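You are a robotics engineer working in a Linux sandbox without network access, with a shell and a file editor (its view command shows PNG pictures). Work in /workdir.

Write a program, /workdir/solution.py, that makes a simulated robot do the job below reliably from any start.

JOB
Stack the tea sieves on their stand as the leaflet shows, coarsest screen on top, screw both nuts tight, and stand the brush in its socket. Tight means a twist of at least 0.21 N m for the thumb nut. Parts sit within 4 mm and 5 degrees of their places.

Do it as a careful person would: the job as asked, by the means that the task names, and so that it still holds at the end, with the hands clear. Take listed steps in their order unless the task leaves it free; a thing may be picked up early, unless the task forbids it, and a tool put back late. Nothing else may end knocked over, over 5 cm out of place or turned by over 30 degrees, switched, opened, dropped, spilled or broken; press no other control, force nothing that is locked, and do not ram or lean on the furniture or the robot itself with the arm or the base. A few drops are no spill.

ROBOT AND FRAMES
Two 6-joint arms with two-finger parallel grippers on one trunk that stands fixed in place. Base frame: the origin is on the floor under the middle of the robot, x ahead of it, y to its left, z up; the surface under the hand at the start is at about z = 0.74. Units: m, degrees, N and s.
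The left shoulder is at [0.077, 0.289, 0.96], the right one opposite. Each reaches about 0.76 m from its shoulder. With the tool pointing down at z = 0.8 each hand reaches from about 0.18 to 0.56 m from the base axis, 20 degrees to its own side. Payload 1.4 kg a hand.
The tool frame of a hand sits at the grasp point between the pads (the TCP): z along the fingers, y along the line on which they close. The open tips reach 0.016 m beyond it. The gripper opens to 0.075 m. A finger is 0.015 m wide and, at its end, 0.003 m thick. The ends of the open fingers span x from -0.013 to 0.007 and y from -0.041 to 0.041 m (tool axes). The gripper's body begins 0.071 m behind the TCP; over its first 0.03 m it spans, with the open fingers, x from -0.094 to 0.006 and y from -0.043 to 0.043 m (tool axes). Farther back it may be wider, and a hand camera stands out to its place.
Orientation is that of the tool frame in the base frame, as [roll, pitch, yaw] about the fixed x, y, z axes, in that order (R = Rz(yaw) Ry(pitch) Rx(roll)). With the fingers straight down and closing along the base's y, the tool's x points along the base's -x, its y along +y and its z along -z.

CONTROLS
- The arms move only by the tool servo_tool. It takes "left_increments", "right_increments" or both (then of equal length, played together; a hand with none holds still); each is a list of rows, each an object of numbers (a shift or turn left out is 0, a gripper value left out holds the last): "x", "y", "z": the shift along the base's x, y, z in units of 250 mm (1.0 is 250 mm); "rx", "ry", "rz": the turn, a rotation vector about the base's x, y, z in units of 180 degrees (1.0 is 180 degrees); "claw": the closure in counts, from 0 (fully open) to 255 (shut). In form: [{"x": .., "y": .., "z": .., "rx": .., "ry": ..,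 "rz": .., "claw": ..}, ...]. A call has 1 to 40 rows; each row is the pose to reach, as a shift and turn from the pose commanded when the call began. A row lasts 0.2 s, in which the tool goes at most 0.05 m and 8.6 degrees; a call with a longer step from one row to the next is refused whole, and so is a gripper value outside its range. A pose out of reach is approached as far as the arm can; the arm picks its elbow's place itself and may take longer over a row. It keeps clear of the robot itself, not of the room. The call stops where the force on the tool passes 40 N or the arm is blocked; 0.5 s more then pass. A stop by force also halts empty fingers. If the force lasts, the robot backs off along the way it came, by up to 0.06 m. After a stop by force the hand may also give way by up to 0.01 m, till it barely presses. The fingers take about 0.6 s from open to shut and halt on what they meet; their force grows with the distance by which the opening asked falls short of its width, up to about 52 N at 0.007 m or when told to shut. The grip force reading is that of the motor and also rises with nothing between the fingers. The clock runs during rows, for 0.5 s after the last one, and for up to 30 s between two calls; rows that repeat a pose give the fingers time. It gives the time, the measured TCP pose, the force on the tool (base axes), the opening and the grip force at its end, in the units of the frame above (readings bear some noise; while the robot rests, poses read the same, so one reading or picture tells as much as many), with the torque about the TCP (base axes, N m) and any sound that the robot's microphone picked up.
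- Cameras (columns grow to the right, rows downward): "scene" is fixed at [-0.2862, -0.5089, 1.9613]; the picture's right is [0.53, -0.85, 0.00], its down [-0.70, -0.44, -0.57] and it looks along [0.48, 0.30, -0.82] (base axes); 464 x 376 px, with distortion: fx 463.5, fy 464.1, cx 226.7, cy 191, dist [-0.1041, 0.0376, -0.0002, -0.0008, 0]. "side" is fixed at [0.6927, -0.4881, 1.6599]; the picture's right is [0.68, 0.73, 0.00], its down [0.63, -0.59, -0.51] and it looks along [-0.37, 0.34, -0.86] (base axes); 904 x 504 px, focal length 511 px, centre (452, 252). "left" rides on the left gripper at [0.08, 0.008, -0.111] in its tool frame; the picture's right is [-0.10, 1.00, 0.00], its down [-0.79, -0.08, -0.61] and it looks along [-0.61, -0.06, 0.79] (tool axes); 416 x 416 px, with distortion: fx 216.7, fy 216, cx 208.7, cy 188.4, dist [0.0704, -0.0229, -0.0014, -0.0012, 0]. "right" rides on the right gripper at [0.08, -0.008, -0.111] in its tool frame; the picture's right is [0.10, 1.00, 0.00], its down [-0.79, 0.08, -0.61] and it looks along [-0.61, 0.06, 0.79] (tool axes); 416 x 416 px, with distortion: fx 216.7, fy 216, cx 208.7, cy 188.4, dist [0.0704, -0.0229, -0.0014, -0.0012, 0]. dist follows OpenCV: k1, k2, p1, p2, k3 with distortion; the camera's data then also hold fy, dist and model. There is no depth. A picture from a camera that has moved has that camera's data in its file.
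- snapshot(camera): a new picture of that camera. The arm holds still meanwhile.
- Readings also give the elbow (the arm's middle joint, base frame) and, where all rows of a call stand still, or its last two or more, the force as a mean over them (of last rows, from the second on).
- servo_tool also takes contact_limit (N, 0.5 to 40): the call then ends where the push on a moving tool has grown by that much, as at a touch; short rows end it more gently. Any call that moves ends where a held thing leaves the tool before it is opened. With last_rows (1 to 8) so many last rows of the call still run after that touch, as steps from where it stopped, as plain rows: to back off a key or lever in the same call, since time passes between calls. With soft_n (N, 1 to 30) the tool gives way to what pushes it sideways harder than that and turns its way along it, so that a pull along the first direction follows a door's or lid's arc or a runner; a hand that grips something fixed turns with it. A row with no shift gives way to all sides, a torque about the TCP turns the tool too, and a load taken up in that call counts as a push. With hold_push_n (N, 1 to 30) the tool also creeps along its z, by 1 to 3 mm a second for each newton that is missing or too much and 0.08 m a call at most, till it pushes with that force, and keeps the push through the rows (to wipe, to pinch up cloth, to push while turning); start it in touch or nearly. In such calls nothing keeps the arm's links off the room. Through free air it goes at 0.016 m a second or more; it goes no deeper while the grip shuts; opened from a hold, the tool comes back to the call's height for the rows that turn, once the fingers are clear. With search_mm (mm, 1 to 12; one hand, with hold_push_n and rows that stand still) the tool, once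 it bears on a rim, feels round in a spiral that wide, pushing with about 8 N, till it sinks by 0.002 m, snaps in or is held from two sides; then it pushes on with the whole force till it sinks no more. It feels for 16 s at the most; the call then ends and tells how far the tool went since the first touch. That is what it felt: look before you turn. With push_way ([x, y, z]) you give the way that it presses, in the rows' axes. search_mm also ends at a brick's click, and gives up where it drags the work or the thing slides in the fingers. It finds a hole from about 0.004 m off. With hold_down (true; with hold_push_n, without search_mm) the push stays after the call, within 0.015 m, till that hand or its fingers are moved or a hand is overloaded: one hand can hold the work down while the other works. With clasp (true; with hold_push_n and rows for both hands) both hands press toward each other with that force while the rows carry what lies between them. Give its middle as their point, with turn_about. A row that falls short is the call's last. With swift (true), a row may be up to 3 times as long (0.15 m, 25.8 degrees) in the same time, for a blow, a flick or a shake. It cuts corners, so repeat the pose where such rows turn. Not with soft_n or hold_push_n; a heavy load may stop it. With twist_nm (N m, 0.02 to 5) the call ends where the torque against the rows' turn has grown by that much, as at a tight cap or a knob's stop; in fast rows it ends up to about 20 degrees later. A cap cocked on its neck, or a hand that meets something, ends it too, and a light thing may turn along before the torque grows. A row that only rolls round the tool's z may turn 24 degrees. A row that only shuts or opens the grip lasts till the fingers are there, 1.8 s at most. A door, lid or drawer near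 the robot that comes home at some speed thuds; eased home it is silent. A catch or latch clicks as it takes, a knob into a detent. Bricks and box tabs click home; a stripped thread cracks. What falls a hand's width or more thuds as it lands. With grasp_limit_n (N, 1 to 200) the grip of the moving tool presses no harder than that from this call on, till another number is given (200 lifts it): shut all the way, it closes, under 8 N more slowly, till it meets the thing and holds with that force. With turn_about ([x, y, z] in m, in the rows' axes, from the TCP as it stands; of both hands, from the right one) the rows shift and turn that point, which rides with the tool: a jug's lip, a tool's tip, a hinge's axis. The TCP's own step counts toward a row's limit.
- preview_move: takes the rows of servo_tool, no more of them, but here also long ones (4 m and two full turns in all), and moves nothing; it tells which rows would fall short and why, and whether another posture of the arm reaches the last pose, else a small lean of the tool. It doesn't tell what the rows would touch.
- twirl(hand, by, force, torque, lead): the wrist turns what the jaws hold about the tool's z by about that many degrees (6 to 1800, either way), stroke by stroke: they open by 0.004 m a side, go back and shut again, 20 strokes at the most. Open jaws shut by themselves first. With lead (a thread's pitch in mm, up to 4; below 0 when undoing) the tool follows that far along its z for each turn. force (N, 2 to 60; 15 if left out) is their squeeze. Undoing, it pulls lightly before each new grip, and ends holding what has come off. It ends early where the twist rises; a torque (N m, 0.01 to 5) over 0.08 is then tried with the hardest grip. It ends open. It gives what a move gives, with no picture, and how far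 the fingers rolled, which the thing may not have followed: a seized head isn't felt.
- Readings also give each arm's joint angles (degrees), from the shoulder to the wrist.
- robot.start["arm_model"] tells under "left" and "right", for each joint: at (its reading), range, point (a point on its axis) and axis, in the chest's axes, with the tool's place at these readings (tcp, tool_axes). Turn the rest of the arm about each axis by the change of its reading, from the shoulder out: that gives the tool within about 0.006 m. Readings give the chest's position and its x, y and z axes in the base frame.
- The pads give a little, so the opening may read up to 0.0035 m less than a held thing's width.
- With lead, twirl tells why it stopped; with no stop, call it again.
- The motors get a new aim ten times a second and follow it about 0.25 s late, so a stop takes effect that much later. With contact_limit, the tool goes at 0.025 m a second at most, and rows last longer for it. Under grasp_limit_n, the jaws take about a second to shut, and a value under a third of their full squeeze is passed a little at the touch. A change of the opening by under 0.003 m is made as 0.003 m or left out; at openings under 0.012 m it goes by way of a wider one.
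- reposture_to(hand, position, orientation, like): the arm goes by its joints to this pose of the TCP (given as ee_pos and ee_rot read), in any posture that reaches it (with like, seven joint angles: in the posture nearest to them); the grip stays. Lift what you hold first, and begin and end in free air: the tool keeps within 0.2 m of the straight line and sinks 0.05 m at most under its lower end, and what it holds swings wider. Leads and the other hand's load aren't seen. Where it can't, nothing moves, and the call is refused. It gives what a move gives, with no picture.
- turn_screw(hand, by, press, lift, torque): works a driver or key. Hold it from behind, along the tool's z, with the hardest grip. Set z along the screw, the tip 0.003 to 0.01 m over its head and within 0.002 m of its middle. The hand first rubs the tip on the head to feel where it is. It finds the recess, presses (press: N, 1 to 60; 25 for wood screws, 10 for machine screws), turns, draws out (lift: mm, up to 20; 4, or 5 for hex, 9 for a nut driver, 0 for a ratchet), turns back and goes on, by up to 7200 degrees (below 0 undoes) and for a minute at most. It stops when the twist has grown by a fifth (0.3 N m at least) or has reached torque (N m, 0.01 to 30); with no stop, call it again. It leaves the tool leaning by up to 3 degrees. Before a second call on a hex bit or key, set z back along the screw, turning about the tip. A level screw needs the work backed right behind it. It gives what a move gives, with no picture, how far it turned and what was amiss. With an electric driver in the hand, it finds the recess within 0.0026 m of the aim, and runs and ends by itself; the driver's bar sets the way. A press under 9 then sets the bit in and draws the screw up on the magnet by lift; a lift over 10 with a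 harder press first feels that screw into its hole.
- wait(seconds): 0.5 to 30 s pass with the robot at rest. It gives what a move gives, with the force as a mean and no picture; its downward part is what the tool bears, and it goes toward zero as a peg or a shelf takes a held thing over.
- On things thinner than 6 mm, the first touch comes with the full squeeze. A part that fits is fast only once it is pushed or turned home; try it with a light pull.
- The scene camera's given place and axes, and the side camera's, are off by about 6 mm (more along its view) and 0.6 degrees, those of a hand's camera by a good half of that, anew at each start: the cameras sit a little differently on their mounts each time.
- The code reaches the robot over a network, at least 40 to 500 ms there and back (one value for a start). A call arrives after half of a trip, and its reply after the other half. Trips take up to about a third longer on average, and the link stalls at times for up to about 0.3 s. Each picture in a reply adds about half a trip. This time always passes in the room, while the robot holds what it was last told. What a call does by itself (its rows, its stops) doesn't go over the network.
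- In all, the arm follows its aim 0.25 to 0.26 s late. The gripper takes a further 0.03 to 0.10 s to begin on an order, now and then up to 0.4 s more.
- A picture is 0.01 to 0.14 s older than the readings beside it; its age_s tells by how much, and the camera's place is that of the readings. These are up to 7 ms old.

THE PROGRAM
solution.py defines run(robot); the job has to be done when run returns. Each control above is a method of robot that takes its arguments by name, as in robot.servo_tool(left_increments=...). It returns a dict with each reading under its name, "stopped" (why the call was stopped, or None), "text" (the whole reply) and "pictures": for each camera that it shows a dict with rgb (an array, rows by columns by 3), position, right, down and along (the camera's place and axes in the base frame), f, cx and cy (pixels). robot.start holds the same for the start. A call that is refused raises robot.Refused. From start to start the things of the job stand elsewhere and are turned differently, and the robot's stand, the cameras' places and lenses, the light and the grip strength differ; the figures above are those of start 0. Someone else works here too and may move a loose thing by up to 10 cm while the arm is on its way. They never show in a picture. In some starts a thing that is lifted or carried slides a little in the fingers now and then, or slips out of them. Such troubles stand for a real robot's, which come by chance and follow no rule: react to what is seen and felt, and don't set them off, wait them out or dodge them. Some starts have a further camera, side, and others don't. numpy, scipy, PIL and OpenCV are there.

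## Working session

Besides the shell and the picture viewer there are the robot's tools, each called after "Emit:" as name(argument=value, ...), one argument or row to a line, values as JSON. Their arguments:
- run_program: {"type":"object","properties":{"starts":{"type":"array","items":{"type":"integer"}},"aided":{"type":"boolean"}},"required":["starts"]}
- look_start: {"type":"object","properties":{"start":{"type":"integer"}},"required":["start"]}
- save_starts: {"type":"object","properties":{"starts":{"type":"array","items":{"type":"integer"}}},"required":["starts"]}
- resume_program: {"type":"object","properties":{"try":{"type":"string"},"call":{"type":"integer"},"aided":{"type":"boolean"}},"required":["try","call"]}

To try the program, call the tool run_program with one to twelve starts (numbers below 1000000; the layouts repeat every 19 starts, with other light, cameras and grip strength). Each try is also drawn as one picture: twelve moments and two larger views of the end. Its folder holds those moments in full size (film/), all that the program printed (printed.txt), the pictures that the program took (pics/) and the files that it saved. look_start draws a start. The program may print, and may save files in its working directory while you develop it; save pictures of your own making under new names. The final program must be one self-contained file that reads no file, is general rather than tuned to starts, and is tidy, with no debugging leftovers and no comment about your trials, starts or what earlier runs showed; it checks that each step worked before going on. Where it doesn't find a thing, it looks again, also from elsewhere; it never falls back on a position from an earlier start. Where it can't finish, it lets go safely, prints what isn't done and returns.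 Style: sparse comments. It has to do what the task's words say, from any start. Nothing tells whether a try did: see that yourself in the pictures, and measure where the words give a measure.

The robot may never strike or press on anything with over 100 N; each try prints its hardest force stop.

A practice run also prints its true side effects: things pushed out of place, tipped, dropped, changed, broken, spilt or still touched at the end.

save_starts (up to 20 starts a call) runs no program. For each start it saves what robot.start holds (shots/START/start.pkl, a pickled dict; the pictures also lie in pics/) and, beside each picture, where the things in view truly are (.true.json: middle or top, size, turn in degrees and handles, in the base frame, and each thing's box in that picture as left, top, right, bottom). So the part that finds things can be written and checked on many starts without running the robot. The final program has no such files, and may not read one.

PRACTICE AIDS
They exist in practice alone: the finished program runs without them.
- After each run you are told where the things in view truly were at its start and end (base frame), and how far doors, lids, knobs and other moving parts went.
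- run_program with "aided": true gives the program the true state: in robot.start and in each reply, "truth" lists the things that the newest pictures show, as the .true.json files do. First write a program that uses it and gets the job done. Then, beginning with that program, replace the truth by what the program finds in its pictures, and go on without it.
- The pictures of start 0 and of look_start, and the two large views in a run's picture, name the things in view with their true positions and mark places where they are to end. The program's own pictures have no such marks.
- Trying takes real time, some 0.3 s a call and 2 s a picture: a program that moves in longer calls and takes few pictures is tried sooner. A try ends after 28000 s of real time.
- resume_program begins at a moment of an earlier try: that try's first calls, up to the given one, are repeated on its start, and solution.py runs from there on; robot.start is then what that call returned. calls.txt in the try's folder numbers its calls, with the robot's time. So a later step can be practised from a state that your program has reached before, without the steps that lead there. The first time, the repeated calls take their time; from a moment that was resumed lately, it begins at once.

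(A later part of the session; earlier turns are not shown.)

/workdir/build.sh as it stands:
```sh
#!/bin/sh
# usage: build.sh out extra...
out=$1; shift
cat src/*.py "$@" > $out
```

```bash
cd /workdir && sed -n 1,159p src/c_vision.py; cat dev/lint.py | head -40
```

```text
# ---------------------------------------------------------------- pictures

MARK_SPACING = 3.5
RANDOM = np.random.default_rng(0)


def camera_pose(shot):
    axes = np.stack([shot["right"], shot["down"], shot["along"]], 1)
    return rigid(shot["position"], Rotation.from_matrix(axes).as_matrix())


class Picture:
    def __init__(self, shot):
        self.focal = np.array([shot["f"], shot.get("fy", shot["f"])])
        self.centre = np.array([shot["cx"], shot["cy"]])
        self.lens = np.array(shot.get("dist", np.zeros(5)), float)
        self.lab = cv2.cvtColor(np.asarray(shot["rgb"], np.float32) / 255, cv2.COLOR_RGB2Lab)
        self.smooth = cv2.GaussianBlur(self.lab, (0, 0), 0.6)
        self.clear = np.zeros(self.lab.shape[:2], np.uint8)
        self.clear[3:-3, 3:-3] = 1
        self.slopes = {}

    def in_tint(self, tint):
        """The picture with the nearness to a hue and saturation as its first channel, in which shadows hardly show."""
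        if tint is None:
            return self
        other, light, colour = copy.copy(self), self.smooth[..., :1], self.smooth[..., 1:]
        off = np.linalg.norm(colour / (light + 16) - np.float32(tint), axis=-1, keepdims=True)
        other.lab = other.smooth = np.dstack([40 * np.exp(-(off / 0.2) ** 2), 0.7 * colour])
        other.slopes = {}
        return other

    def project(self, p):
        z = np.maximum(p[..., 2], 0.001)
        x, y = np.clip(p[..., 0] / z, -1.6, 1.6), np.clip(p[..., 1] / z, -1.6, 1.6)
        k1, k2, p1, p2 = self.lens[:4]
        r = x * x + y * y
        g = 1 + r * (k1 + r * k2)
        return np.stack([x * g + 2 * p1 * x * y + p2 * (r + 2 * x * x),
                         y * g + p1 * (r + 2 * y * y) + 2 * p2 * x * y], -1) * self.focal + self.centre

    def index(self, uv):
        rows, columns = self.clear.shape
        i = np.rint(uv).astype(np.int32)
        return np.clip(i[..., 1], 0, rows - 1) * columns + np.clip(i[..., 0], 0, columns - 1)

    def shows(self, p):
        return (self.clear.ravel()[self.index(self.project(p))] > 0) & (p[..., 2] > 0.03)

    def blind(self, p, pad):
        """Leaves out the hull of some points."""
        hull = cv2.convexHull(np.rint(self.project(p)).astype(np.int32))
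        cv2.fillPoly(self.clear, [hull], 0)
        cv2.polylines(self.clear, [hull], True, 0, 2 * pad + 1)

    def edges_at(self, T, marks):
        """Pixels and outward normals of a part's marks at poses T in the camera's frame."""
        R = np.swapaxes(T[..., :3, :3], -1, -2)
        p = marks[:, :3] @ R + T[..., None, :3, 3]
        uv = self.project(p)
        along = unit(self.project(p + 0.0005 * marks[:, 3:6] @ R) - uv)
        return uv, np.stack([-along[..., 1], along[..., 0]], -1)

    def likeness(self, T, marks, blur):
        """How well the picture's slopes agree with a part's edges at each of the poses T."""
        if blur not in self.slopes:
            soft = cv2.GaussianBlur(self.lab, (0, 0), blur)
            g = np.concatenate([cv2.Sobel(soft, -1, 1, 0), cv2.Sobel(soft, -1, 0, 1)], -1) * (blur * 2.5 / 8)
            g *= self.clear[..., None] / (np.linalg.norm(g, axis=-1, keepdims=True) + 7)
            self.slopes[blur] = g.reshape(-1, 6)
        uv, n = self.edges_at(T, marks)
        g, n = self.slopes[blur][self.index(uv)], n.astype(np.float32)
        inward = -(g[..., :3] * n[..., :1] + g[..., 3:] * n[..., 1:])
        fit = np.einsum("nmc,mc->nm", inward, marks[:, 6:9].astype(np.float32))
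        fit *= np.abs(fit) / (np.linalg.norm(inward, axis=-1) + 0.02)
        plain = ~marks[:, 6:9].any(1)
        if plain.any():
            g, n = g[:, plain], n[:, plain]
            along = g[..., :3] * n[..., 1:] - g[..., 3:] * n[..., :1]
            fit[:, plain] = np.linalg.norm(inward[:, plain], axis=-1) - np.linalg.norm(along, axis=-1)
        number = marks[:, 9].astype(int)
        weight = np.bincount(number)[number] ** -0.5
        return fit @ (weight / weight.sum())

    def nearest_edges(self, uv, n, colours, reach):
        """Offsets along the normals to the best edge of each colour, and its strength."""
        steps = np.arange(-reach - 1, reach + 1.01, 0.5)
        line = uv[:, None] + n[:, None] * steps[:, None]
        across = np.stack([-n[:, 1], n[:, 0]], -1)[:, None]
        profile = np.mean([cv2.remap(self.smooth, (line + across * k).astype(np.float32), None, cv2.INTER_LINEAR,
                                     borderMode=cv2.BORDER_REPLICATE) for k in (-1.2, 0, 1.2)], 0)
        step = profile[:, :-2] - profile[:, 2:]
        s = np.where(colours.any(1)[:, None], np.einsum("msc,mc->ms", step, colours), np.linalg.norm(step, axis=2))
        steps = steps[2:-2]
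        peak = np.where((s[:, 1:-1] >= s[:, :-2]) & (s[:, 1:-1] >= s[:, 2:]), np.maximum(s[:, 1:-1], 0), 0)
        j, i = (peak * np.exp(-(steps / reach) ** 2)).argmax(1), np.arange(len(uv))
        a, b, c = s[i, j], s[i, j + 1], s[i, j + 2]
        return steps[j] + np.clip(0.25 * (a - c) / np.minimum(a - 2 * b + c, -1e-6), -0.5, 0.5), peak[i, j]

    def sensitivity(self, T, marks, n):
        """Pixels that each mark moves along its normal for a small twist of the part."""
        p = apply(T, marks[:, :3])
        uv = self.project(p)
        g = np.stack([((self.project(p + 1e-5 * e) - uv) * n).sum(1) for e in T[:3, :3].T], -1) / 1e-5
        return np.c_[g, np.cross(marks[:, :3], g)]


def thinned(marks, most):
    return marks[np.linspace(0, len(marks) - 1, min(most, len(marks))).astype(int)]


def likenesses(picture, shape, poses, blur):
    """The likeness of a part at many poses in the camera's frame; a part that isn't round is judged by its top."""
    eyes, views = inverse(poses)[:, :3, 3], np.zeros(len(poses))
    if shape.round:
        poses = poses @ rigid(R=turn(2, np.arctan2(eyes[:, 1], eyes[:, 0])))
        eyes = np.c_[np.hypot(eyes[:, 0], eyes[:, 1]), views, eyes[:, 2]]
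        views = np.rint(np.arctan2(eyes[:, 0], eyes[:, 2] - shape.height / 2) / 0.2)
    score = np.zeros(len(poses))
    for view in np.unique(views):
        if shape.round:
            eye = np.median(eyes[views == view], 0)
            marks = shape.outline(eye, 0.003)
            marks = marks[~shape.hides(eye, marks[:, :3], -0.0004) & (marks[:, 10] > 0)]
        else:
            marks = Shape(0, 0, [Line(e.a, e.b, e.out, e.colour) for e in shape.edges[:4]], []).outline(UP, 0.005)
        if len(marks) > 12:
            for part in np.array_split(np.flatnonzero(views == view), np.sum(views == view) // 4000 + 1):
                score[part] = picture.likeness(poses[part], thinned(marks, 48), blur)
    return score


def draw_twists(covariance, count):
    value, axes = np.linalg.eigh(covariance)
    return RANDOM.standard_normal((count, 6)) * np.sqrt(np.maximum(value, 0)) @ axes.T


def best_twist(picture, T, marks, covariance):
    """Searches from coarse to fine, within the covariance, for the twist that fits the part to the picture."""
    marks = thinned(marks[marks[:, 10] > 0], 110)
    A = picture.sensitivity(T, marks, picture.edges_at(T, marks)[1])
    seen = A.T @ A / len(A)
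    pixels = np.sqrt(np.trace(seen @ covariance))
    if pixels < 0.7:
        return np.zeros(6)
    stiffness = np.linalg.inv(covariance)
    tries = np.r_[np.zeros((1, 6)), 1.3 * draw_twists(covariance, int(np.clip(40 * pixels ** 2, 200, 2500)))]
    for blur in (4, 2.5, 2.5, 1.5, 1.5, 1, 1):
        if blur > max(pixels, 1):
            continue
        doubt = np.einsum("ni,ij,nj->n", tries, stiffness, tries)
        best = tries[np.argsort(0.004 * doubt - picture.likeness(T @ twist(tries), marks, blur))[:12]]
        near = np.linalg.inv(stiffness + seen * 6 / blur ** 2)
        tries = np.r_[best, np.repeat(best, 25, 0) + draw_twists(near, 25 * len(best))]
    return best[0]


import ast,sys,collections
src=open(sys.argv[1]).read(); t=ast.parse(src); uses=collections.Counter(); defs=[]
for n in ast.walk(t):
    if isinstance(n,ast.Name) and isinstance(n.ctx,ast.Load): uses[n.id]+=1
    if isinstance(n,ast.Attribute) and isinstance(n.ctx,ast.Load): uses[n.attr]+=1
    if isinstance(n,(ast.FunctionDef,ast.ClassDef)): defs.append(n.name)
    if isinstance(n,ast.Name) and isinstance(n.ctx,ast.Store): defs.append(n.id)
    if isinstance(n,ast.Attribute) and isinstance(n.ctx,ast.Store): defs.append(n.attr)
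    if isinstance(n,ast.alias): defs.append(n.asname or n.name)
print('unused',sorted({d for d in defs if not uses[d] and not d.startswith('_')}))
for f in ast.walk(t):
    if isinstance(f,ast.FunctionDef):
        L={n.id for n in ast.walk(f) if isinstance(n,ast.Name) and isinstance(n.ctx,ast.Load)}
        S={n.id for n in ast.walk(f) if isinstance(n,ast.Name) and isinstance(n.ctx,ast.Store)}|{a.arg for a in f.args.args}
        if S-L-{'_','self'}: print(f.name,S-L-{'_','self'})
print(len(src.splitlines()),'lines')
for i,l in enumerate(src.splitlines(),1):
    if len(l)>int(sys.argv[2]): print(i,len(l),l.strip())
```

```bash
cd /workdir && cp -r src tmp/src_028 && ./build.sh solution.py && cmp solution.py tmp/final_028.py && python -c "import solution" && python dev/lint.py solution.py 120 && grep -n "open(\|pickle\|truth\|print(" solution.py
```

```text
unused ['run']
marks {'eye'}
marks {'eye'}
2019 lines
1811:                print("Trying again, as", fault)
2002:            print("While withdrawing,", fault)
2016:        print("Done: the sieves are stacked, both nuts are tight and the brush stands in its socket.")
2018:        print("Stopped, as %s. Not done: %s." % (fault, "; ".join(step[0] for step in todo)))
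```

Emit:
run_program(
  starts=[100,103,104,110,113,116,125,155,99,102,107,109],
)

```text
start 100: the program ran to its end; ended at 1160 s after 566 calls; force stops 0; side effects: none; picture: runs/028_start100/film.png
truly, at the start (base frame, m): sieve stand middle [0.593, 0.024, 0.825], turned -82.0 degrees; catch pan middle [0.601, 0.391, 0.759], turned 90.0 degrees; sieve ring middle [0.469, 0.391, 0.765], turned 90.0 degrees; fine screen middle [0.467, -0.319, 0.756], turned -91.0 degrees; sieve ring middle [0.469, 0.259, 0.765], turned 90.0 degrees; medium screen middle [0.598, -0.178, 0.756], turned 108.0 degrees; sieve ring middle [0.601, 0.259, 0.765], turned 90.0 degrees; coarse screen middle [0.472, -0.174, 0.756], turned 128.0 degrees; sieve lid middle [0.593, -0.302, 0.761], turned 88.0 degrees; clamp bar middle [0.46, 0.054, 0.761], turned -89.0 degrees; screen brush middle [0.405, -0.032, 0.794], turned 91.0 degrees; thumb nut middle [0.404, 0.128, 0.752], turned 91.0 degrees; thumb nut middle [0.405, 0.058, 0.752], turned 91.0 degrees; clamp tray middle [0.435, 0.054, 0.752], turned -89.0 degrees; screen tray middle [0.533, -0.239, 0.746], turned -92.0 degrees; ring tray middle [0.535, 0.325, 0.746], turned -90.0 degrees
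truly, at the end (base frame, m): sieve stand middle [0.593, 0.024, 0.825], turned -82.0 degrees; catch pan middle [0.593, 0.024, 0.765], turned 19.0 degrees; sieve ring middle [0.594, 0.024, 0.827], turned 43.0 degrees; fine screen middle [0.593, 0.024, 0.795], turned -50.0 degrees; sieve ring middle [0.593, 0.024, 0.861], turned 59.0 degrees; medium screen middle [0.593, 0.024, 0.829], turned 126.0 degrees; sieve ring middle [0.594, 0.023, 0.793], turned 41.0 degrees; coarse screen middle [0.592, 0.023, 0.863], turned 143.0 degrees; sieve lid middle [0.592, 0.024, 0.891], turned 122.0 degrees; clamp bar middle [0.592, 0.024, 0.891], turned -82.0 degrees; screen brush middle [0.557, -0.06, 0.801], turned 70.0 degrees; thumb nut middle [0.581, 0.103, 0.904], turned 41.0 degrees; thumb nut middle [0.604, -0.056, 0.904], turned 1.0 degrees; ring tray middle [0.535, 0.325, 0.746], turned -90.0 degrees; screen tray middle [0.533, -0.239, 0.746], turned -92.0 degrees
Trying again, as no way to carry the nut
Done: the sieves are stacked, both nuts are tight and the brush stands in its socket.

start 103: the program ran to its end; ended at 1238 s after 566 calls; force stops 0; side effects: none; picture: runs/028_start103/film.png
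truly, at the start (base frame, m): sieve stand middle [0.562, 0.154, 0.825], turned -92.0 degrees; catch pan middle [0.551, 0.491, 0.759], turned 90.0 degrees; sieve ring middle [0.419, 0.491, 0.765], turned 90.0 degrees; fine screen middle [0.429, -0.215, 0.756], turned 91.0 degrees; sieve ring middle [0.419, 0.359, 0.765], turned 90.0 degrees; medium screen middle [0.551, -0.087, 0.756], turned 111.0 degrees; sieve ring middle [0.551, 0.359, 0.765], turned 90.0 degrees; coarse screen middle [0.426, -0.09, 0.756], turned 131.0 degrees; sieve lid middle [0.554, -0.212, 0.761], turned 91.0 degrees; clamp bar middle [0.403, 0.154, 0.761], turned -86.0 degrees; screen brush middle [0.354, 0.066, 0.794], turned 94.0 degrees; thumb nut middle [0.343, 0.225, 0.752], turned 94.0 degrees; thumb nut middle [0.348, 0.155, 0.752], turned 94.0 degrees; clamp tray middle [0.378, 0.153, 0.752], turned -86.0 degrees; screen tray middle [0.49, -0.151, 0.746], turned -89.0 degrees; ring tray middle [0.485, 0.425, 0.746], turned -90.0 degrees
truly, at the end (base frame, m): sieve stand middle [0.562, 0.154, 0.825], turned -92.0 degrees; catch pan middle [0.563, 0.155, 0.765], turned -20.0 degrees; sieve ring middle [0.563, 0.155, 0.827], turned -6.0 degrees; fine screen middle [0.562, 0.157, 0.795], turned 134.0 degrees; sieve ring middle [0.563, 0.155, 0.793], turned 10.0 degrees; sieve ring middle [0.562, 0.155, 0.861], turned 52.0 degrees; sieve lid middle [0.563, 0.155, 0.891], turned 146.0 degrees; clamp bar middle [0.561, 0.155, 0.891], turned -92.0 degrees; screen brush middle [0.512, 0.078, 0.801], turned 58.0 degrees; thumb nut middle [0.566, 0.234, 0.904], turned 99.0 degrees; thumb nut middle [0.559, 0.074, 0.904], turned 55.0 degrees; ring tray middle [0.485, 0.425, 0.746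], turned -90.0 degrees; clamp tray middle [0.378, 0.152, 0.752], turned -86.0 degrees; screen tray middle [0.49, -0.151, 0.746], turned -89.0 degrees
Done: the sieves are stacked, both nuts are tight and the brush stands in its socket.

start 104: the program ran to its end; ended at 1160 s after 667 calls; force stops 0; side effects: none; picture: runs/028_start104/film.png
truly, at the start (base frame, m): sieve stand middle [0.527, -0.062, 0.825], turned -91.0 degrees; catch pan middle [0.551, 0.291, 0.759], turned 90.0 degrees; sieve ring middle [0.419, 0.291, 0.765], turned 90.0 degrees; fine screen middle [0.421, -0.398, 0.756], turned 90.0 degrees; sieve ring middle [0.419, 0.159, 0.765], turned 90.0 degrees; medium screen middle [0.546, -0.271, 0.756], turned 110.0 degrees; sieve ring middle [0.551, 0.159, 0.765], turned 90.0 degrees; coarse screen middle [0.42, -0.272, 0.756], turned 130.0 degrees; sieve lid middle [0.546, -0.396, 0.761], turned 90.0 degrees; clamp bar middle [0.403, -0.063, 0.761], turned -85.0 degrees; screen brush middle [0.354, -0.152, 0.794], turned 95.0 degrees; thumb nut middle [0.342, 0.008, 0.752], turned 95.0 degrees; thumb nut middle [0.348, -0.062, 0.752], turned 95.0 degrees; screen tray middle [0.483, -0.335, 0.746], turned -90.0 degrees; clamp tray middle [0.378, -0.065, 0.752], turned -85.0 degrees; ring tray middle [0.485, 0.225, 0.746], turned -90.0 degrees
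truly, at the end (base frame, m): sieve stand middle [0.526, -0.062, 0.825], turned -91.0 degrees; catch pan middle [0.527, -0.063, 0.765], turned 11.0 degrees; sieve ring middle [0.527, -0.062, 0.827], turned 33.0 degrees; fine screen middle [0.529, -0.062, 0.795], turned 116.0 degrees; sieve ring middle [0.527, -0.063, 0.793], turned 31.0 degrees; medium screen middle [0.528, -0.062, 0.829], turned 122.0 degrees; sieve ring middle [0.527, -0.062, 0.861], turned 47.0 degrees; coarse screen middle [0.529, -0.062, 0.863], turned 153.0 degrees; sieve lid middle [0.526, -0.062, 0.891], turned 131.0 degrees; clamp bar middle [0.526, -0.063, 0.891], turned -92.0 degrees; screen brush middle [0.478, -0.139, 0.801], turned 131.0 degrees; thumb nut middle [0.524, -0.142, 0.904], turned 59.0 degrees; thumb nut middle [0.528, 0.018, 0.904], turned 20.0 degrees; screen tray middle [0.483, -0.335, 0.746], turned -90.0 degrees; ring tray middle [0.485, 0.225, 0.746], turned -90.0 degrees; clamp tray middle [0.377, -0.066, 0.752], turned -86.0 degrees
Done: the sieves are stacked, both nuts are tight and the brush stands in its socket.

start 110: the program ran to its end; ended at 1016 s after 495 calls; force stops 0; side effects: none; picture: runs/028_start110/film.png
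truly, at the start (base frame, m): sieve stand middle [0.533, -0.012, 0.825], turned -88.0 degrees; catch pan middle [0.556, 0.351, 0.759], turned 94.0 degrees; sieve ring middle [0.424, 0.341, 0.765], turned 94.0 degrees; fine screen middle [0.429, -0.383, 0.756], turned 99.0 degrees; sieve ring middle [0.434, 0.209, 0.765], turned 94.0 degrees; medium screen middle [0.535, -0.24, 0.756], turned 119.0 degrees; sieve ring middle [0.566, 0.219, 0.765], turned 94.0 degrees; coarse screen middle [0.411, -0.259, 0.756], turned 139.0 degrees; sieve lid middle [0.552, -0.364, 0.761], turned 99.0 degrees; clamp bar middle [0.41, -0.01, 0.761], turned -90.0 degrees; screen brush middle [0.354, -0.095, 0.794], turned 90.0 degrees; thumb nut middle [0.355, 0.065, 0.752], turned 90.0 degrees; thumb nut middle [0.355, -0.005, 0.752], turned 90.0 degrees; clamp tray middle [0.385, -0.01, 0.752], turned -90.0 degrees; ring tray middle [0.495, 0.28, 0.746], turned -86.0 degrees; screen tray middle [0.482, -0.312, 0.746], turned -81.0 degrees
truly, at the end (base frame, m): sieve stand middle [0.533, -0.012, 0.825], turned -88.0 degrees; catch pan middle [0.532, -0.012, 0.765], turned 16.0 degrees; sieve ring middle [0.533, -0.012, 0.861], turned 18.0 degrees; fine screen middle [0.533, -0.011, 0.795], turned 124.0 degrees; sieve ring middle [0.532, -0.011, 0.793], turned 17.0 degrees; medium screen middle [0.532, -0.01, 0.829], turned 138.0 degrees; sieve ring middle [0.532, -0.011, 0.827], turned 24.0 degrees; coarse screen middle [0.534, -0.012, 0.863], turned 165.0 degrees; sieve lid middle [0.533, -0.012, 0.891], turned 140.0 degrees; clamp bar middle [0.532, -0.011, 0.891], turned -88.0 degrees; screen brush middle [0.489, -0.091, 0.801], turned 21.0 degrees; thumb nut middle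 [0.53, 0.068, 0.904], turned 82.0 degrees; thumb nut middle [0.536, -0.092, 0.904], turned 85.0 degrees; screen tray middle [0.482, -0.312, 0.746], turned -81.0 degrees; ring tray middle [0.495, 0.28, 0.746], turned -86.0 degrees
Done: the sieves are stacked, both nuts are tight and the brush stands in its socket.

start 113: the program ran to its end; ended at 1082 s after 521 calls; force stops 0; side effects: none; picture: runs/028_start113/film.png
truly, at the start (base frame, m): sieve stand middle [0.547, 0.028, 0.825], turned -85.0 degrees; catch pan middle [0.551, 0.391, 0.759], turned 90.0 degrees; sieve ring middle [0.419, 0.391, 0.765], turned 90.0 degrees; fine screen middle [0.424, -0.31, 0.756], turned 92.0 degrees; sieve ring middle [0.419, 0.259, 0.765], turned 90.0 degrees; medium screen middle [0.545, -0.181, 0.756], turned 112.0 degrees; sieve ring middle [0.551, 0.259, 0.765], turned 90.0 degrees; coarse screen middle [0.419, -0.185, 0.756], turned 132.0 degrees; sieve lid middle [0.548, -0.305, 0.761], turned 92.0 degrees; clamp bar middle [0.41, 0.04, 0.761], turned -90.0 degrees; screen brush middle [0.354, -0.045, 0.794], turned 90.0 degrees; thumb nut middle [0.355, 0.115, 0.752], turned 90.0 degrees; thumb nut middle [0.355, 0.045, 0.752], turned 90.0 degrees; clamp tray middle [0.385, 0.04, 0.752], turned -90.0 degrees; ring tray middle [0.485, 0.325, 0.746], turned -90.0 degrees; screen tray middle [0.484, -0.246, 0.746], turned -88.0 degrees
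truly, at the end (base frame, m): sieve stand middle [0.547, 0.028, 0.825], turned -85.0 degrees; catch pan middle [0.547, 0.029, 0.765], turned 13.0 degrees; sieve ring middle [0.546, 0.029, 0.861], turned 45.0 degrees; fine screen middle [0.548, 0.029, 0.795], turned 127.0 degrees; sieve ring middle [0.547, 0.029, 0.827], turned 38.0 degrees; medium screen middle [0.547, 0.029, 0.829], turned 123.0 degrees; sieve ring middle [0.547, 0.03, 0.793], turned 12.0 degrees; coarse screen middle [0.545, 0.028, 0.863], turned 150.0 degrees; sieve lid middle [0.546, 0.029, 0.891], turned 124.0 degrees; clamp bar middle [0.546, 0.029, 0.891], turned -86.0 degrees; screen brush middle [0.506, -0.053, 0.801], turned 111.0 degrees; thumb nut middle [0.54, 0.108, 0.904], turned 74.0 degrees; thumb nut middle [0.553, -0.051, 0.904], turned 59.0 degrees; ring tray middle [0.485, 0.325, 0.746], turned -90.0 degrees; screen tray middle [0.484, -0.246, 0.746], turned -88.0 degrees
Done: the sieves are stacked, both nuts are tight and the brush stands in its socket.

start 116: the program ran to its end; ended at 1069 s after 511 calls; force stops 0; side effects: none; picture: runs/028_start116/film.png
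truly, at the start (base frame, m): sieve stand middle [0.556, 0.157, 0.825], turned -83.0 degrees; catch pan middle [0.55, 0.484, 0.759], turned 90.0 degrees; sieve ring middle [0.418, 0.485, 0.765], turned 90.0 degrees; fine screen middle [0.418, -0.195, 0.756], turned 87.0 degrees; sieve ring middle [0.418, 0.353, 0.765], turned 90.0 degrees; medium screen middle [0.55, -0.077, 0.756], turned 107.0 degrees; sieve ring middle [0.55, 0.352, 0.765], turned 90.0 degrees; coarse screen middle [0.425, -0.07, 0.756], turned 127.0 degrees; sieve lid middle [0.542, -0.201, 0.761], turned 87.0 degrees; clamp bar middle [0.41, 0.14, 0.761], turned -90.0 degrees; screen brush middle [0.354, 0.055, 0.794], turned 90.0 degrees; thumb nut middle [0.355, 0.215, 0.752], turned 90.0 degrees; thumb nut middle [0.355, 0.145, 0.752], turned 90.0 degrees; clamp tray middle [0.385, 0.14, 0.752], turned -90.0 degrees; screen tray middle [0.484, -0.136, 0.746], turned -93.0 degrees; ring tray middle [0.484, 0.419, 0.746], turned -90.0 degrees
truly, at the end (base frame, m): sieve stand middle [0.556, 0.157, 0.825], turned -83.0 degrees; catch pan middle [0.555, 0.156, 0.765], turned 15.0 degrees; sieve ring middle [0.554, 0.155, 0.827], turned -10.0 degrees; fine screen middle [0.556, 0.156, 0.795], turned 136.0 degrees; sieve ring middle [0.555, 0.156, 0.793], turned 14.0 degrees; medium screen middle [0.555, 0.156, 0.829], turned 131.0 degrees; sieve ring middle [0.554, 0.156, 0.861], turned 52.0 degrees; sieve lid middle [0.555, 0.156, 0.891], turned 127.0 degrees; clamp bar middle [0.555, 0.158, 0.891], turned -82.0 degrees; screen brush middle [0.519, 0.073, 0.801], turned 61.0 degrees; thumb nut middle [0.546, 0.236, 0.904], turned 83.0 degrees; thumb nut middle [0.566, 0.078, 0.904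], turned 58.0 degrees; ring tray middle [0.484, 0.419, 0.746], turned -90.0 degrees; clamp tray middle [0.384, 0.138, 0.752], turned -90.0 degrees; screen tray middle [0.484, -0.136, 0.746], turned -93.0 degrees
Trying again, as the coarse screen is not where it was
Done: the sieves are stacked, both nuts are tight and the brush stands in its socket.

start 125: the program ran to its end; ended at 1052 s after 569 calls; force stops 0; side effects: none; picture: runs/028_start125/film.png
truly, at the start (base frame, m): sieve stand middle [0.547, 0.115, 0.825], turned -92.0 degrees; catch pan middle [0.551, 0.441, 0.759], turned 90.0 degrees; sieve ring middle [0.419, 0.441, 0.765], turned 90.0 degrees; fine screen middle [0.42, -0.254, 0.756], turned 92.0 degrees; sieve ring middle [0.419, 0.309, 0.765], turned 90.0 degrees; medium screen middle [0.541, -0.124, 0.756], turned 112.0 degrees; sieve ring middle [0.551, 0.309, 0.765], turned 90.0 degrees; coarse screen middle [0.415, -0.129, 0.756], turned 132.0 degrees; sieve lid middle [0.544, -0.249, 0.761], turned 92.0 degrees; clamp bar middle [0.41, 0.09, 0.761], turned -90.0 degrees; screen brush middle [0.354, 0.005, 0.794], turned 90.0 degrees; thumb nut middle [0.355, 0.165, 0.752], turned 90.0 degrees; thumb nut middle [0.355, 0.095, 0.752], turned 90.0 degrees; clamp tray middle [0.385, 0.09, 0.752], turned -90.0 degrees; screen tray middle [0.48, -0.189, 0.746], turned -88.0 degrees; ring tray middle [0.485, 0.375, 0.746], turned -90.0 degrees
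truly, at the end (base frame, m): sieve stand middle [0.547, 0.115, 0.825], turned -92.0 degrees; catch pan middle [0.546, 0.115, 0.765], turned 6.0 degrees; sieve ring middle [0.545, 0.115, 0.827], turned 86.0 degrees; fine screen middle [0.548, 0.116, 0.795], turned 84.0 degrees; sieve ring middle [0.546, 0.115, 0.793], turned 21.0 degrees; medium screen middle [0.546, 0.114, 0.829], turned 133.0 degrees; sieve ring middle [0.546, 0.114, 0.861], turned 117.0 degrees; coarse screen middle [0.547, 0.114, 0.863], turned 156.0 degrees; sieve lid middle [0.546, 0.114, 0.891], turned 123.0 degrees; clamp bar middle [0.546, 0.116, 0.891], turned -92.0 degrees; screen brush middle [0.497, 0.039, 0.801], turned 58.0 degrees; thumb nut middle [0.55, 0.195, 0.904], turned 75.0 degrees; thumb nut middle [0.544, 0.035, 0.904], turned 48.0 degrees; ring tray middle [0.485, 0.375, 0.746], turned -90.0 degrees; screen tray middle [0.48, -0.189, 0.746], turned -88.0 degrees; clamp tray middle [0.384, 0.089, 0.752], turned -90.0 degrees
Trying again, as the ring slipped out of the fingers
Trying again, as the ring slipped out of the fingers
Trying again, as the ring slipped out of the fingers
Done: the sieves are stacked, both nuts are tight and the brush stands in its socket.

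start 155: the program ran to its end; ended at 980 s after 523 calls; force stops 0; side effects: none; picture: runs/028_start155/film.png
truly, at the start (base frame, m): sieve stand middle [0.512, 0.105, 0.825], turned 91.0 degrees; catch pan middle [0.502, 0.432, 0.759], turned 86.0 degrees; sieve ring middle [0.37, 0.441, 0.765], turned 86.0 degrees; fine screen middle [0.367, -0.278, 0.756], turned 88.0 degrees; sieve ring middle [0.362, 0.309, 0.765], turned 86.0 degrees; medium screen middle [0.496, -0.156, 0.756], turned 108.0 degrees; sieve ring middle [0.494, 0.301, 0.765], turned 86.0 degrees; coarse screen middle [0.371, -0.153, 0.756], turned 128.0 degrees; sieve lid middle [0.492, -0.281, 0.761], turned 88.0 degrees; clamp bar middle [0.354, 0.077, 0.761], turned -91.0 degrees; screen brush middle [0.296, -0.007, 0.794], turned 89.0 degrees; thumb nut middle [0.3, 0.153, 0.752], turned 89.0 degrees; thumb nut middle [0.299, 0.083, 0.752], turned 89.0 degrees; clamp tray middle [0.329, 0.078, 0.752], turned -91.0 degrees; screen tray middle [0.432, -0.217, 0.746], turned -92.0 degrees; ring tray middle [0.432, 0.371, 0.746], turned -94.0 degrees
truly, at the end (base frame, m): sieve stand middle [0.512, 0.105, 0.825], turned 90.0 degrees; catch pan middle [0.512, 0.104, 0.765], turned -11.0 degrees; sieve ring middle [0.513, 0.104, 0.827], turned -1.0 degrees; fine screen middle [0.514, 0.105, 0.795], turned 161.0 degrees; sieve ring middle [0.513, 0.104, 0.793], turned 4.0 degrees; medium screen middle [0.513, 0.105, 0.829], turned 116.0 degrees; sieve ring middle [0.512, 0.105, 0.861], turned 45.0 degrees; coarse screen middle [0.511, 0.105, 0.863], turned 147.0 degrees; sieve lid middle [0.513, 0.105, 0.891], turned 130.0 degrees; clamp bar middle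 [0.512, 0.104, 0.891], turned -89.0 degrees; screen brush middle [0.559, 0.183, 0.801], turned 102.0 degrees; thumb nut middle [0.511, 0.185, 0.904], turned 95.0 degrees; thumb nut middle [0.513, 0.025, 0.904], turned -42.0 degrees; ring tray middle [0.432, 0.371, 0.746], turned -94.0 degrees; screen tray middle [0.432, -0.217, 0.746], turned -92.0 degrees; clamp tray middle [0.328, 0.078, 0.752], turned -91.0 degrees
Done: the sieves are stacked, both nuts are tight and the brush stands in its socket.

start 99: the program ran to its end; ended at 894 s after 457 calls; force stops 0; side effects: none; picture: runs/028_start99/film.png
truly, at the start (base frame, m): sieve stand middle [0.443, 0.03, 0.825], turned -85.0 degrees; catch pan middle [0.449, 0.396, 0.759], turned 90.0 degrees; sieve ring middle [0.317, 0.396, 0.765], turned 90.0 degrees; fine screen middle [0.329, -0.303, 0.756], turned 92.0 degrees; sieve ring middle [0.317, 0.264, 0.765], turned 90.0 degrees; medium screen middle [0.45, -0.174, 0.756], turned 112.0 degrees; sieve ring middle [0.449, 0.264, 0.765], turned 90.0 degrees; coarse screen middle [0.324, -0.178, 0.756], turned 132.0 degrees; sieve lid middle [0.453, -0.298, 0.761], turned 92.0 degrees; clamp bar middle [0.31, 0.04, 0.761], turned -90.0 degrees; screen brush middle [0.254, -0.045, 0.794], turned 90.0 degrees; thumb nut middle [0.255, 0.115, 0.752], turned 90.0 degrees; thumb nut middle [0.255, 0.045, 0.752], turned 90.0 degrees; clamp tray middle [0.285, 0.04, 0.752], turned -90.0 degrees; ring tray middle [0.383, 0.33, 0.746], turned -90.0 degrees; screen tray middle [0.389, -0.238, 0.746], turned -88.0 degrees
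truly, at the end (base frame, m): sieve stand middle [0.443, 0.03, 0.825], turned -86.0 degrees; catch pan middle [0.443, 0.03, 0.765], turned -6.0 degrees; sieve ring middle [0.444, 0.031, 0.861], turned 29.0 degrees; fine screen middle [0.444, 0.03, 0.795], turned 174.0 degrees; sieve ring middle [0.443, 0.031, 0.793], turned 33.0 degrees; medium screen middle [0.444, 0.03, 0.829], turned 118.0 degrees; sieve ring middle [0.444, 0.031, 0.827], turned 17.0 degrees; coarse screen middle [0.444, 0.031, 0.863], turned 130.0 degrees; sieve lid middle [0.444, 0.031, 0.891], turned 129.0 degrees; clamp bar middle [0.444, 0.03, 0.891], turned -86.0 degrees; screen brush middle [0.402, -0.052, 0.801], turned 5.0 degrees; thumb nut middle [0.449, -0.05, 0.904], turned -29.0 degrees; thumb nut middle [0.437, 0.11, 0.904], turned -163.0 degrees; ring tray middle [0.383, 0.33, 0.746], turned -90.0 degrees; screen tray middle [0.389, -0.238, 0.746], turned -88.0 degrees; green t-shirt middle [0.567, 0.603, 0.777], its own corners (two of the hem, then the upper outer ends) [[0.557, 0.519, 0.742], [0.539, 0.61, 0.742], [0.668, 0.619, 0.741], [0.492, 0.545, 0.741]], the middle of its top edge [0.636, 0.691, 0.747], 17% lying open
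Done: the sieves are stacked, both nuts are tight and the brush stands in its socket.

start 102: the program ran to its end; ended at 895 s after 485 calls; force stops 0; side effects: none; picture: runs/028_start102/film.png
truly, at the start (base frame, m): sieve stand middle [0.501, 0.154, 0.825], turned -83.0 degrees; catch pan middle [0.501, 0.491, 0.759], turned 90.0 degrees; sieve ring middle [0.369, 0.491, 0.765], turned 90.0 degrees; fine screen middle [0.373, -0.202, 0.756], turned 89.0 degrees; sieve ring middle [0.369, 0.359, 0.765], turned 90.0 degrees; medium screen middle [0.5, -0.078, 0.756], turned 109.0 degrees; sieve ring middle [0.501, 0.359, 0.765], turned 90.0 degrees; coarse screen middle [0.374, -0.076, 0.756], turned 129.0 degrees; sieve lid middle [0.497, -0.203, 0.761], turned 89.0 degrees; clamp bar middle [0.357, 0.152, 0.761], turned -91.0 degrees; screen brush middle [0.3, 0.067, 0.794], turned 89.0 degrees; thumb nut middle [0.303, 0.227, 0.752], turned 89.0 degrees; thumb nut middle [0.302, 0.157, 0.752], turned 89.0 degrees; ring tray middle [0.435, 0.425, 0.746], turned -90.0 degrees; clamp tray middle [0.332, 0.152, 0.752], turned -91.0 degrees; screen tray middle [0.436, -0.14, 0.746], turned -91.0 degrees
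truly, at the end (base frame, m): sieve stand middle [0.5, 0.154, 0.825], turned -83.0 degrees; catch pan middle [0.5, 0.154, 0.765], turned -10.0 degrees; sieve ring middle [0.501, 0.154, 0.861], turned 41.0 degrees; fine screen middle [0.501, 0.155, 0.795], turned 142.0 degrees; sieve ring middle [0.501, 0.154, 0.793], turned -1.0 degrees; medium screen middle [0.502, 0.153, 0.829], turned 142.0 degrees; sieve ring middle [0.5, 0.154, 0.827], turned 7.0 degrees; coarse screen middle [0.5, 0.154, 0.863], turned 153.0 degrees; sieve lid middle [0.501, 0.154, 0.891], turned 118.0 degrees; clamp bar middle [0.501, 0.154, 0.891], turned -83.0 degrees; screen brush middle [0.462, 0.071, 0.801], turned 48.0 degrees; thumb nut middle [0.491, 0.233, 0.904], turned 20.0 degrees; thumb nut middle [0.51, 0.075, 0.904], turned 81.0 degrees; ring tray middle [0.435, 0.425, 0.746], turned -90.0 degrees; clamp tray middle [0.332, 0.151, 0.752], turned -91.0 degrees; screen tray middle [0.436, -0.14, 0.746], turned -91.0 degrees
Done: the sieves are stacked, both nuts are tight and the brush stands in its socket.

start 107: the program ran to its end; ended at 965 s after 504 calls; force stops 0; side effects: none; picture: runs/028_start107/film.png
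truly, at the start (base frame, m): sieve stand middle [0.458, 0.045, 0.825], turned -92.0 degrees; catch pan middle [0.456, 0.385, 0.759], turned 88.0 degrees; sieve ring middle [0.324, 0.391, 0.765], turned 88.0 degrees; fine screen middle [0.318, -0.322, 0.756], turned 90.0 degrees; sieve ring middle [0.319, 0.259, 0.765], turned 88.0 degrees; medium screen middle [0.444, -0.197, 0.756], turned 110.0 degrees; sieve ring middle [0.451, 0.254, 0.765], turned 88.0 degrees; coarse screen middle [0.318, -0.196, 0.756], turned 130.0 degrees; sieve lid middle [0.442, -0.321, 0.761], turned 90.0 degrees; clamp bar middle [0.31, 0.04, 0.761], turned -90.0 degrees; screen brush middle [0.254, -0.045, 0.794], turned 90.0 degrees; thumb nut middle [0.255, 0.115, 0.752], turned 90.0 degrees; thumb nut middle [0.255, 0.045, 0.752], turned 90.0 degrees; screen tray middle [0.381, -0.259, 0.746], turned -90.0 degrees; clamp tray middle [0.285, 0.04, 0.752], turned -90.0 degrees; ring tray middle [0.387, 0.322, 0.746], turned -92.0 degrees
truly, at the end (base frame, m): sieve stand middle [0.458, 0.045, 0.825], turned -92.0 degrees; catch pan middle [0.457, 0.045, 0.765], turned -15.0 degrees; sieve ring middle [0.458, 0.045, 0.861], turned 12.0 degrees; fine screen middle [0.459, 0.045, 0.795], turned 167.0 degrees; sieve ring middle [0.458, 0.046, 0.827], turned 61.0 degrees; medium screen middle [0.46, 0.046, 0.829], turned 111.0 degrees; sieve ring middle [0.457, 0.045, 0.793], turned 9.0 degrees; coarse screen middle [0.458, 0.046, 0.863], turned 145.0 degrees; sieve lid middle [0.459, 0.045, 0.891], turned 130.0 degrees; clamp bar middle [0.459, 0.045, 0.891], turned -92.0 degrees; screen brush middle [0.408, -0.031, 0.801], turned 0.0 degrees; thumb nut middle [0.455, -0.035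, 0.904], turned -29.0 degrees; thumb nut middle [0.461, 0.125, 0.904], turned -165.0 degrees; ring tray middle [0.387, 0.322, 0.746], turned -92.0 degrees; screen tray middle [0.381, -0.259, 0.746], turned -90.0 degrees; green t-shirt middle [0.567, 0.603, 0.777], its own corners (two of the hem, then the upper outer ends) [[0.557, 0.519, 0.742], [0.539, 0.61, 0.742], [0.668, 0.619, 0.741], [0.492, 0.545, 0.741]], the middle of its top edge [0.636, 0.691, 0.747], 17% lying open
Done: the sieves are stacked, both nuts are tight and the brush stands in its socket.

start 109: the program ran to its end; ended at 840 s after 450 calls; force stops 0; side effects: none; picture: runs/028_start109/film.png
truly, at the start (base frame, m): sieve stand middle [0.442, 0.023, 0.825], turned -93.0 degrees; catch pan middle [0.451, 0.391, 0.759], turned 90.0 degrees; sieve ring middle [0.319, 0.391, 0.765], turned 90.0 degrees; fine screen middle [0.321, -0.331, 0.756], turned 92.0 degrees; sieve ring middle [0.319, 0.259, 0.765], turned 90.0 degrees; medium screen middle [0.443, -0.202, 0.756], turned 112.0 degrees; sieve ring middle [0.451, 0.259, 0.765], turned 90.0 degrees; coarse screen middle [0.317, -0.205, 0.756], turned 132.0 degrees; sieve lid middle [0.445, -0.326, 0.761], turned 92.0 degrees; clamp bar middle [0.306, 0.036, 0.761], turned -91.0 degrees; screen brush middle [0.248, -0.048, 0.794], turned 89.0 degrees; thumb nut middle [0.252, 0.112, 0.752], turned 89.0 degrees; thumb nut middle [0.251, 0.042, 0.752], turned 89.0 degrees; clamp tray middle [0.281, 0.036, 0.752], turned -91.0 degrees; screen tray middle [0.382, -0.266, 0.746], turned -88.0 degrees; ring tray middle [0.385, 0.325, 0.746], turned -90.0 degrees
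truly, at the end (base frame, m): sieve stand middle [0.442, 0.023, 0.825], turned -93.0 degrees; catch pan middle [0.441, 0.022, 0.765], turned -8.0 degrees; sieve ring middle [0.441, 0.023, 0.861], turned 25.0 degrees; fine screen middle [0.442, 0.022, 0.795], turned 166.0 degrees; sieve ring middle [0.44, 0.022, 0.793], turned 36.0 degrees; medium screen middle [0.442, 0.023, 0.829], turned 109.0 degrees; sieve ring middle [0.44, 0.023, 0.827], turned 11.0 degrees; coarse screen middle [0.44, 0.024, 0.863], turned 152.0 degrees; sieve lid middle [0.442, 0.023, 0.891], turned 137.0 degrees; clamp bar middle [0.441, 0.022, 0.891], turned -93.0 degrees; screen brush middle [0.39, -0.052, 0.801], turned -9.0 degrees; thumb nut middle [0.437, -0.057, 0.904], turned -29.0 degrees; thumb nut middle [0.446, 0.103, 0.904], turned -161.0 degrees; ring tray middle [0.385, 0.325, 0.746], turned -90.0 degrees; screen tray middle [0.382, -0.266, 0.746], turned -88.0 degrees; green t-shirt middle [0.567, 0.602, 0.777], its own corners (two of the hem, then the upper outer ends) [[0.557, 0.519, 0.742], [0.539, 0.609, 0.742], [0.668, 0.619, 0.741], [0.492, 0.545, 0.741]], the middle of its top edge [0.636, 0.69, 0.747], 17% lying open
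Done: the sieves are stacked, both nuts are tight and the brush stands in its socket.
```

```bash
cd /workdir && cmp solution.py tmp/final_028.py && echo "solution.py = final_028"; ls runs/028_start103 runs/028_start103/film; ls runs/028_start103/pics | wc -l; cat runs/028_start103/printed.txt; sed -n '1,6p;330,345p' runs/028_start103/calls.txt | cut -c1-260; cat dev/nuts.py; cat dev/mont.py
```

```text
solution.py = final_028
runs/028_start103:
calls.txt
film
film.png
pics
printed.txt
solution.py

runs/028_start103/film:
00_0s.png
01_47s.png
02_89s.png
03_136s.png
04_194s.png
05_278s.png
06_430s.png
07_607s.png
08_797s.png
09_937s.png
10_1100s.png
11_1238s.png
288
Done: the sieves are stacked, both nuts are tight and the brush stands in its socket.
1 2.1 s servo_tool
2 2.5 s snapshot
3 9.2 s servo_tool
4 9.6 s snapshot
5 14.1 s servo_tool
6 14.5 s snapshot
330 676.3 s servo_tool
331 681.5 s servo_tool
332 687.8 s servo_tool
333 692.9 s servo_tool
334 693.3 s snapshot
335 699.5 s servo_tool
336 704.6 s servo_tool
337 710.5 s servo_tool
338 715.6 s servo_tool
339 721.9 s servo_tool
340 727.4 s servo_tool
341 733.7 s servo_tool
342 739.0 s servo_tool
343 739.4 s snapshot
344 746.0 s servo_tool
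345 751.1 s servo_tool
"""nuts.py RUN...: per nut, the free-running reading (last 10 free strokes) and the highest reading that held for two steps."""
import sys,re,numpy as np
for run in sys.argv[1:]:
    groups=[]
    for l in open(f'/workdir/runs/{run}/trace.txt',errors='ignore'):
        w=l.split()
        if len(w)>1 and w[1]=='screw': groups.append(([],[]))
        elif len(w)>2 and w[1]=='stroke' and w[2]=='True': groups[-1][0].append(float(w[5]))
        elif len(w)>2 and w[1]=='wring': groups[-1][1].append(float(w[2])+0.12)
    if len(groups)==3: groups=[(groups[0][0],groups[0][1]+groups[2][1]),groups[1]]
    print(run,' | '.join('free %.2f (max %.2f) peak %.2f net %.2f'%(np.median(f),max(f),max(p),max(p)-np.median(f)) for f,p in groups if f and p))
import sys, pickle, numpy as np, cv2
def montage(ims, cols=4, scale=1.0, labels=None):
    ims=[cv2.resize(i,None,fx=scale,fy=scale,interpolation=cv2.INTER_CUBIC) if scale!=1 else i.copy() for i in ims]
    h=max(i.shape[0] for i in ims); w=max(i.shape[1] for i in ims)
    rows=(len(ims)+cols-1)//cols
    W=np.zeros((rows*h,cols*w,3),np.uint8)
    for k,i in enumerate(ims):
        i=np.ascontiguousarray(i)
        if labels is not None: cv2.putText(i,str(labels[k]),(4,i.shape[0]-8),cv2.FONT_HERSHEY_SIMPLEX,0.5,(255,255,0),1)
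        W[k//cols*h:k//cols*h+i.shape[0],k%cols*w:k%cols*w+i.shape[1]]=i
    return W
def write(path, rgb): cv2.imwrite(path, rgb[...,::-1])
```

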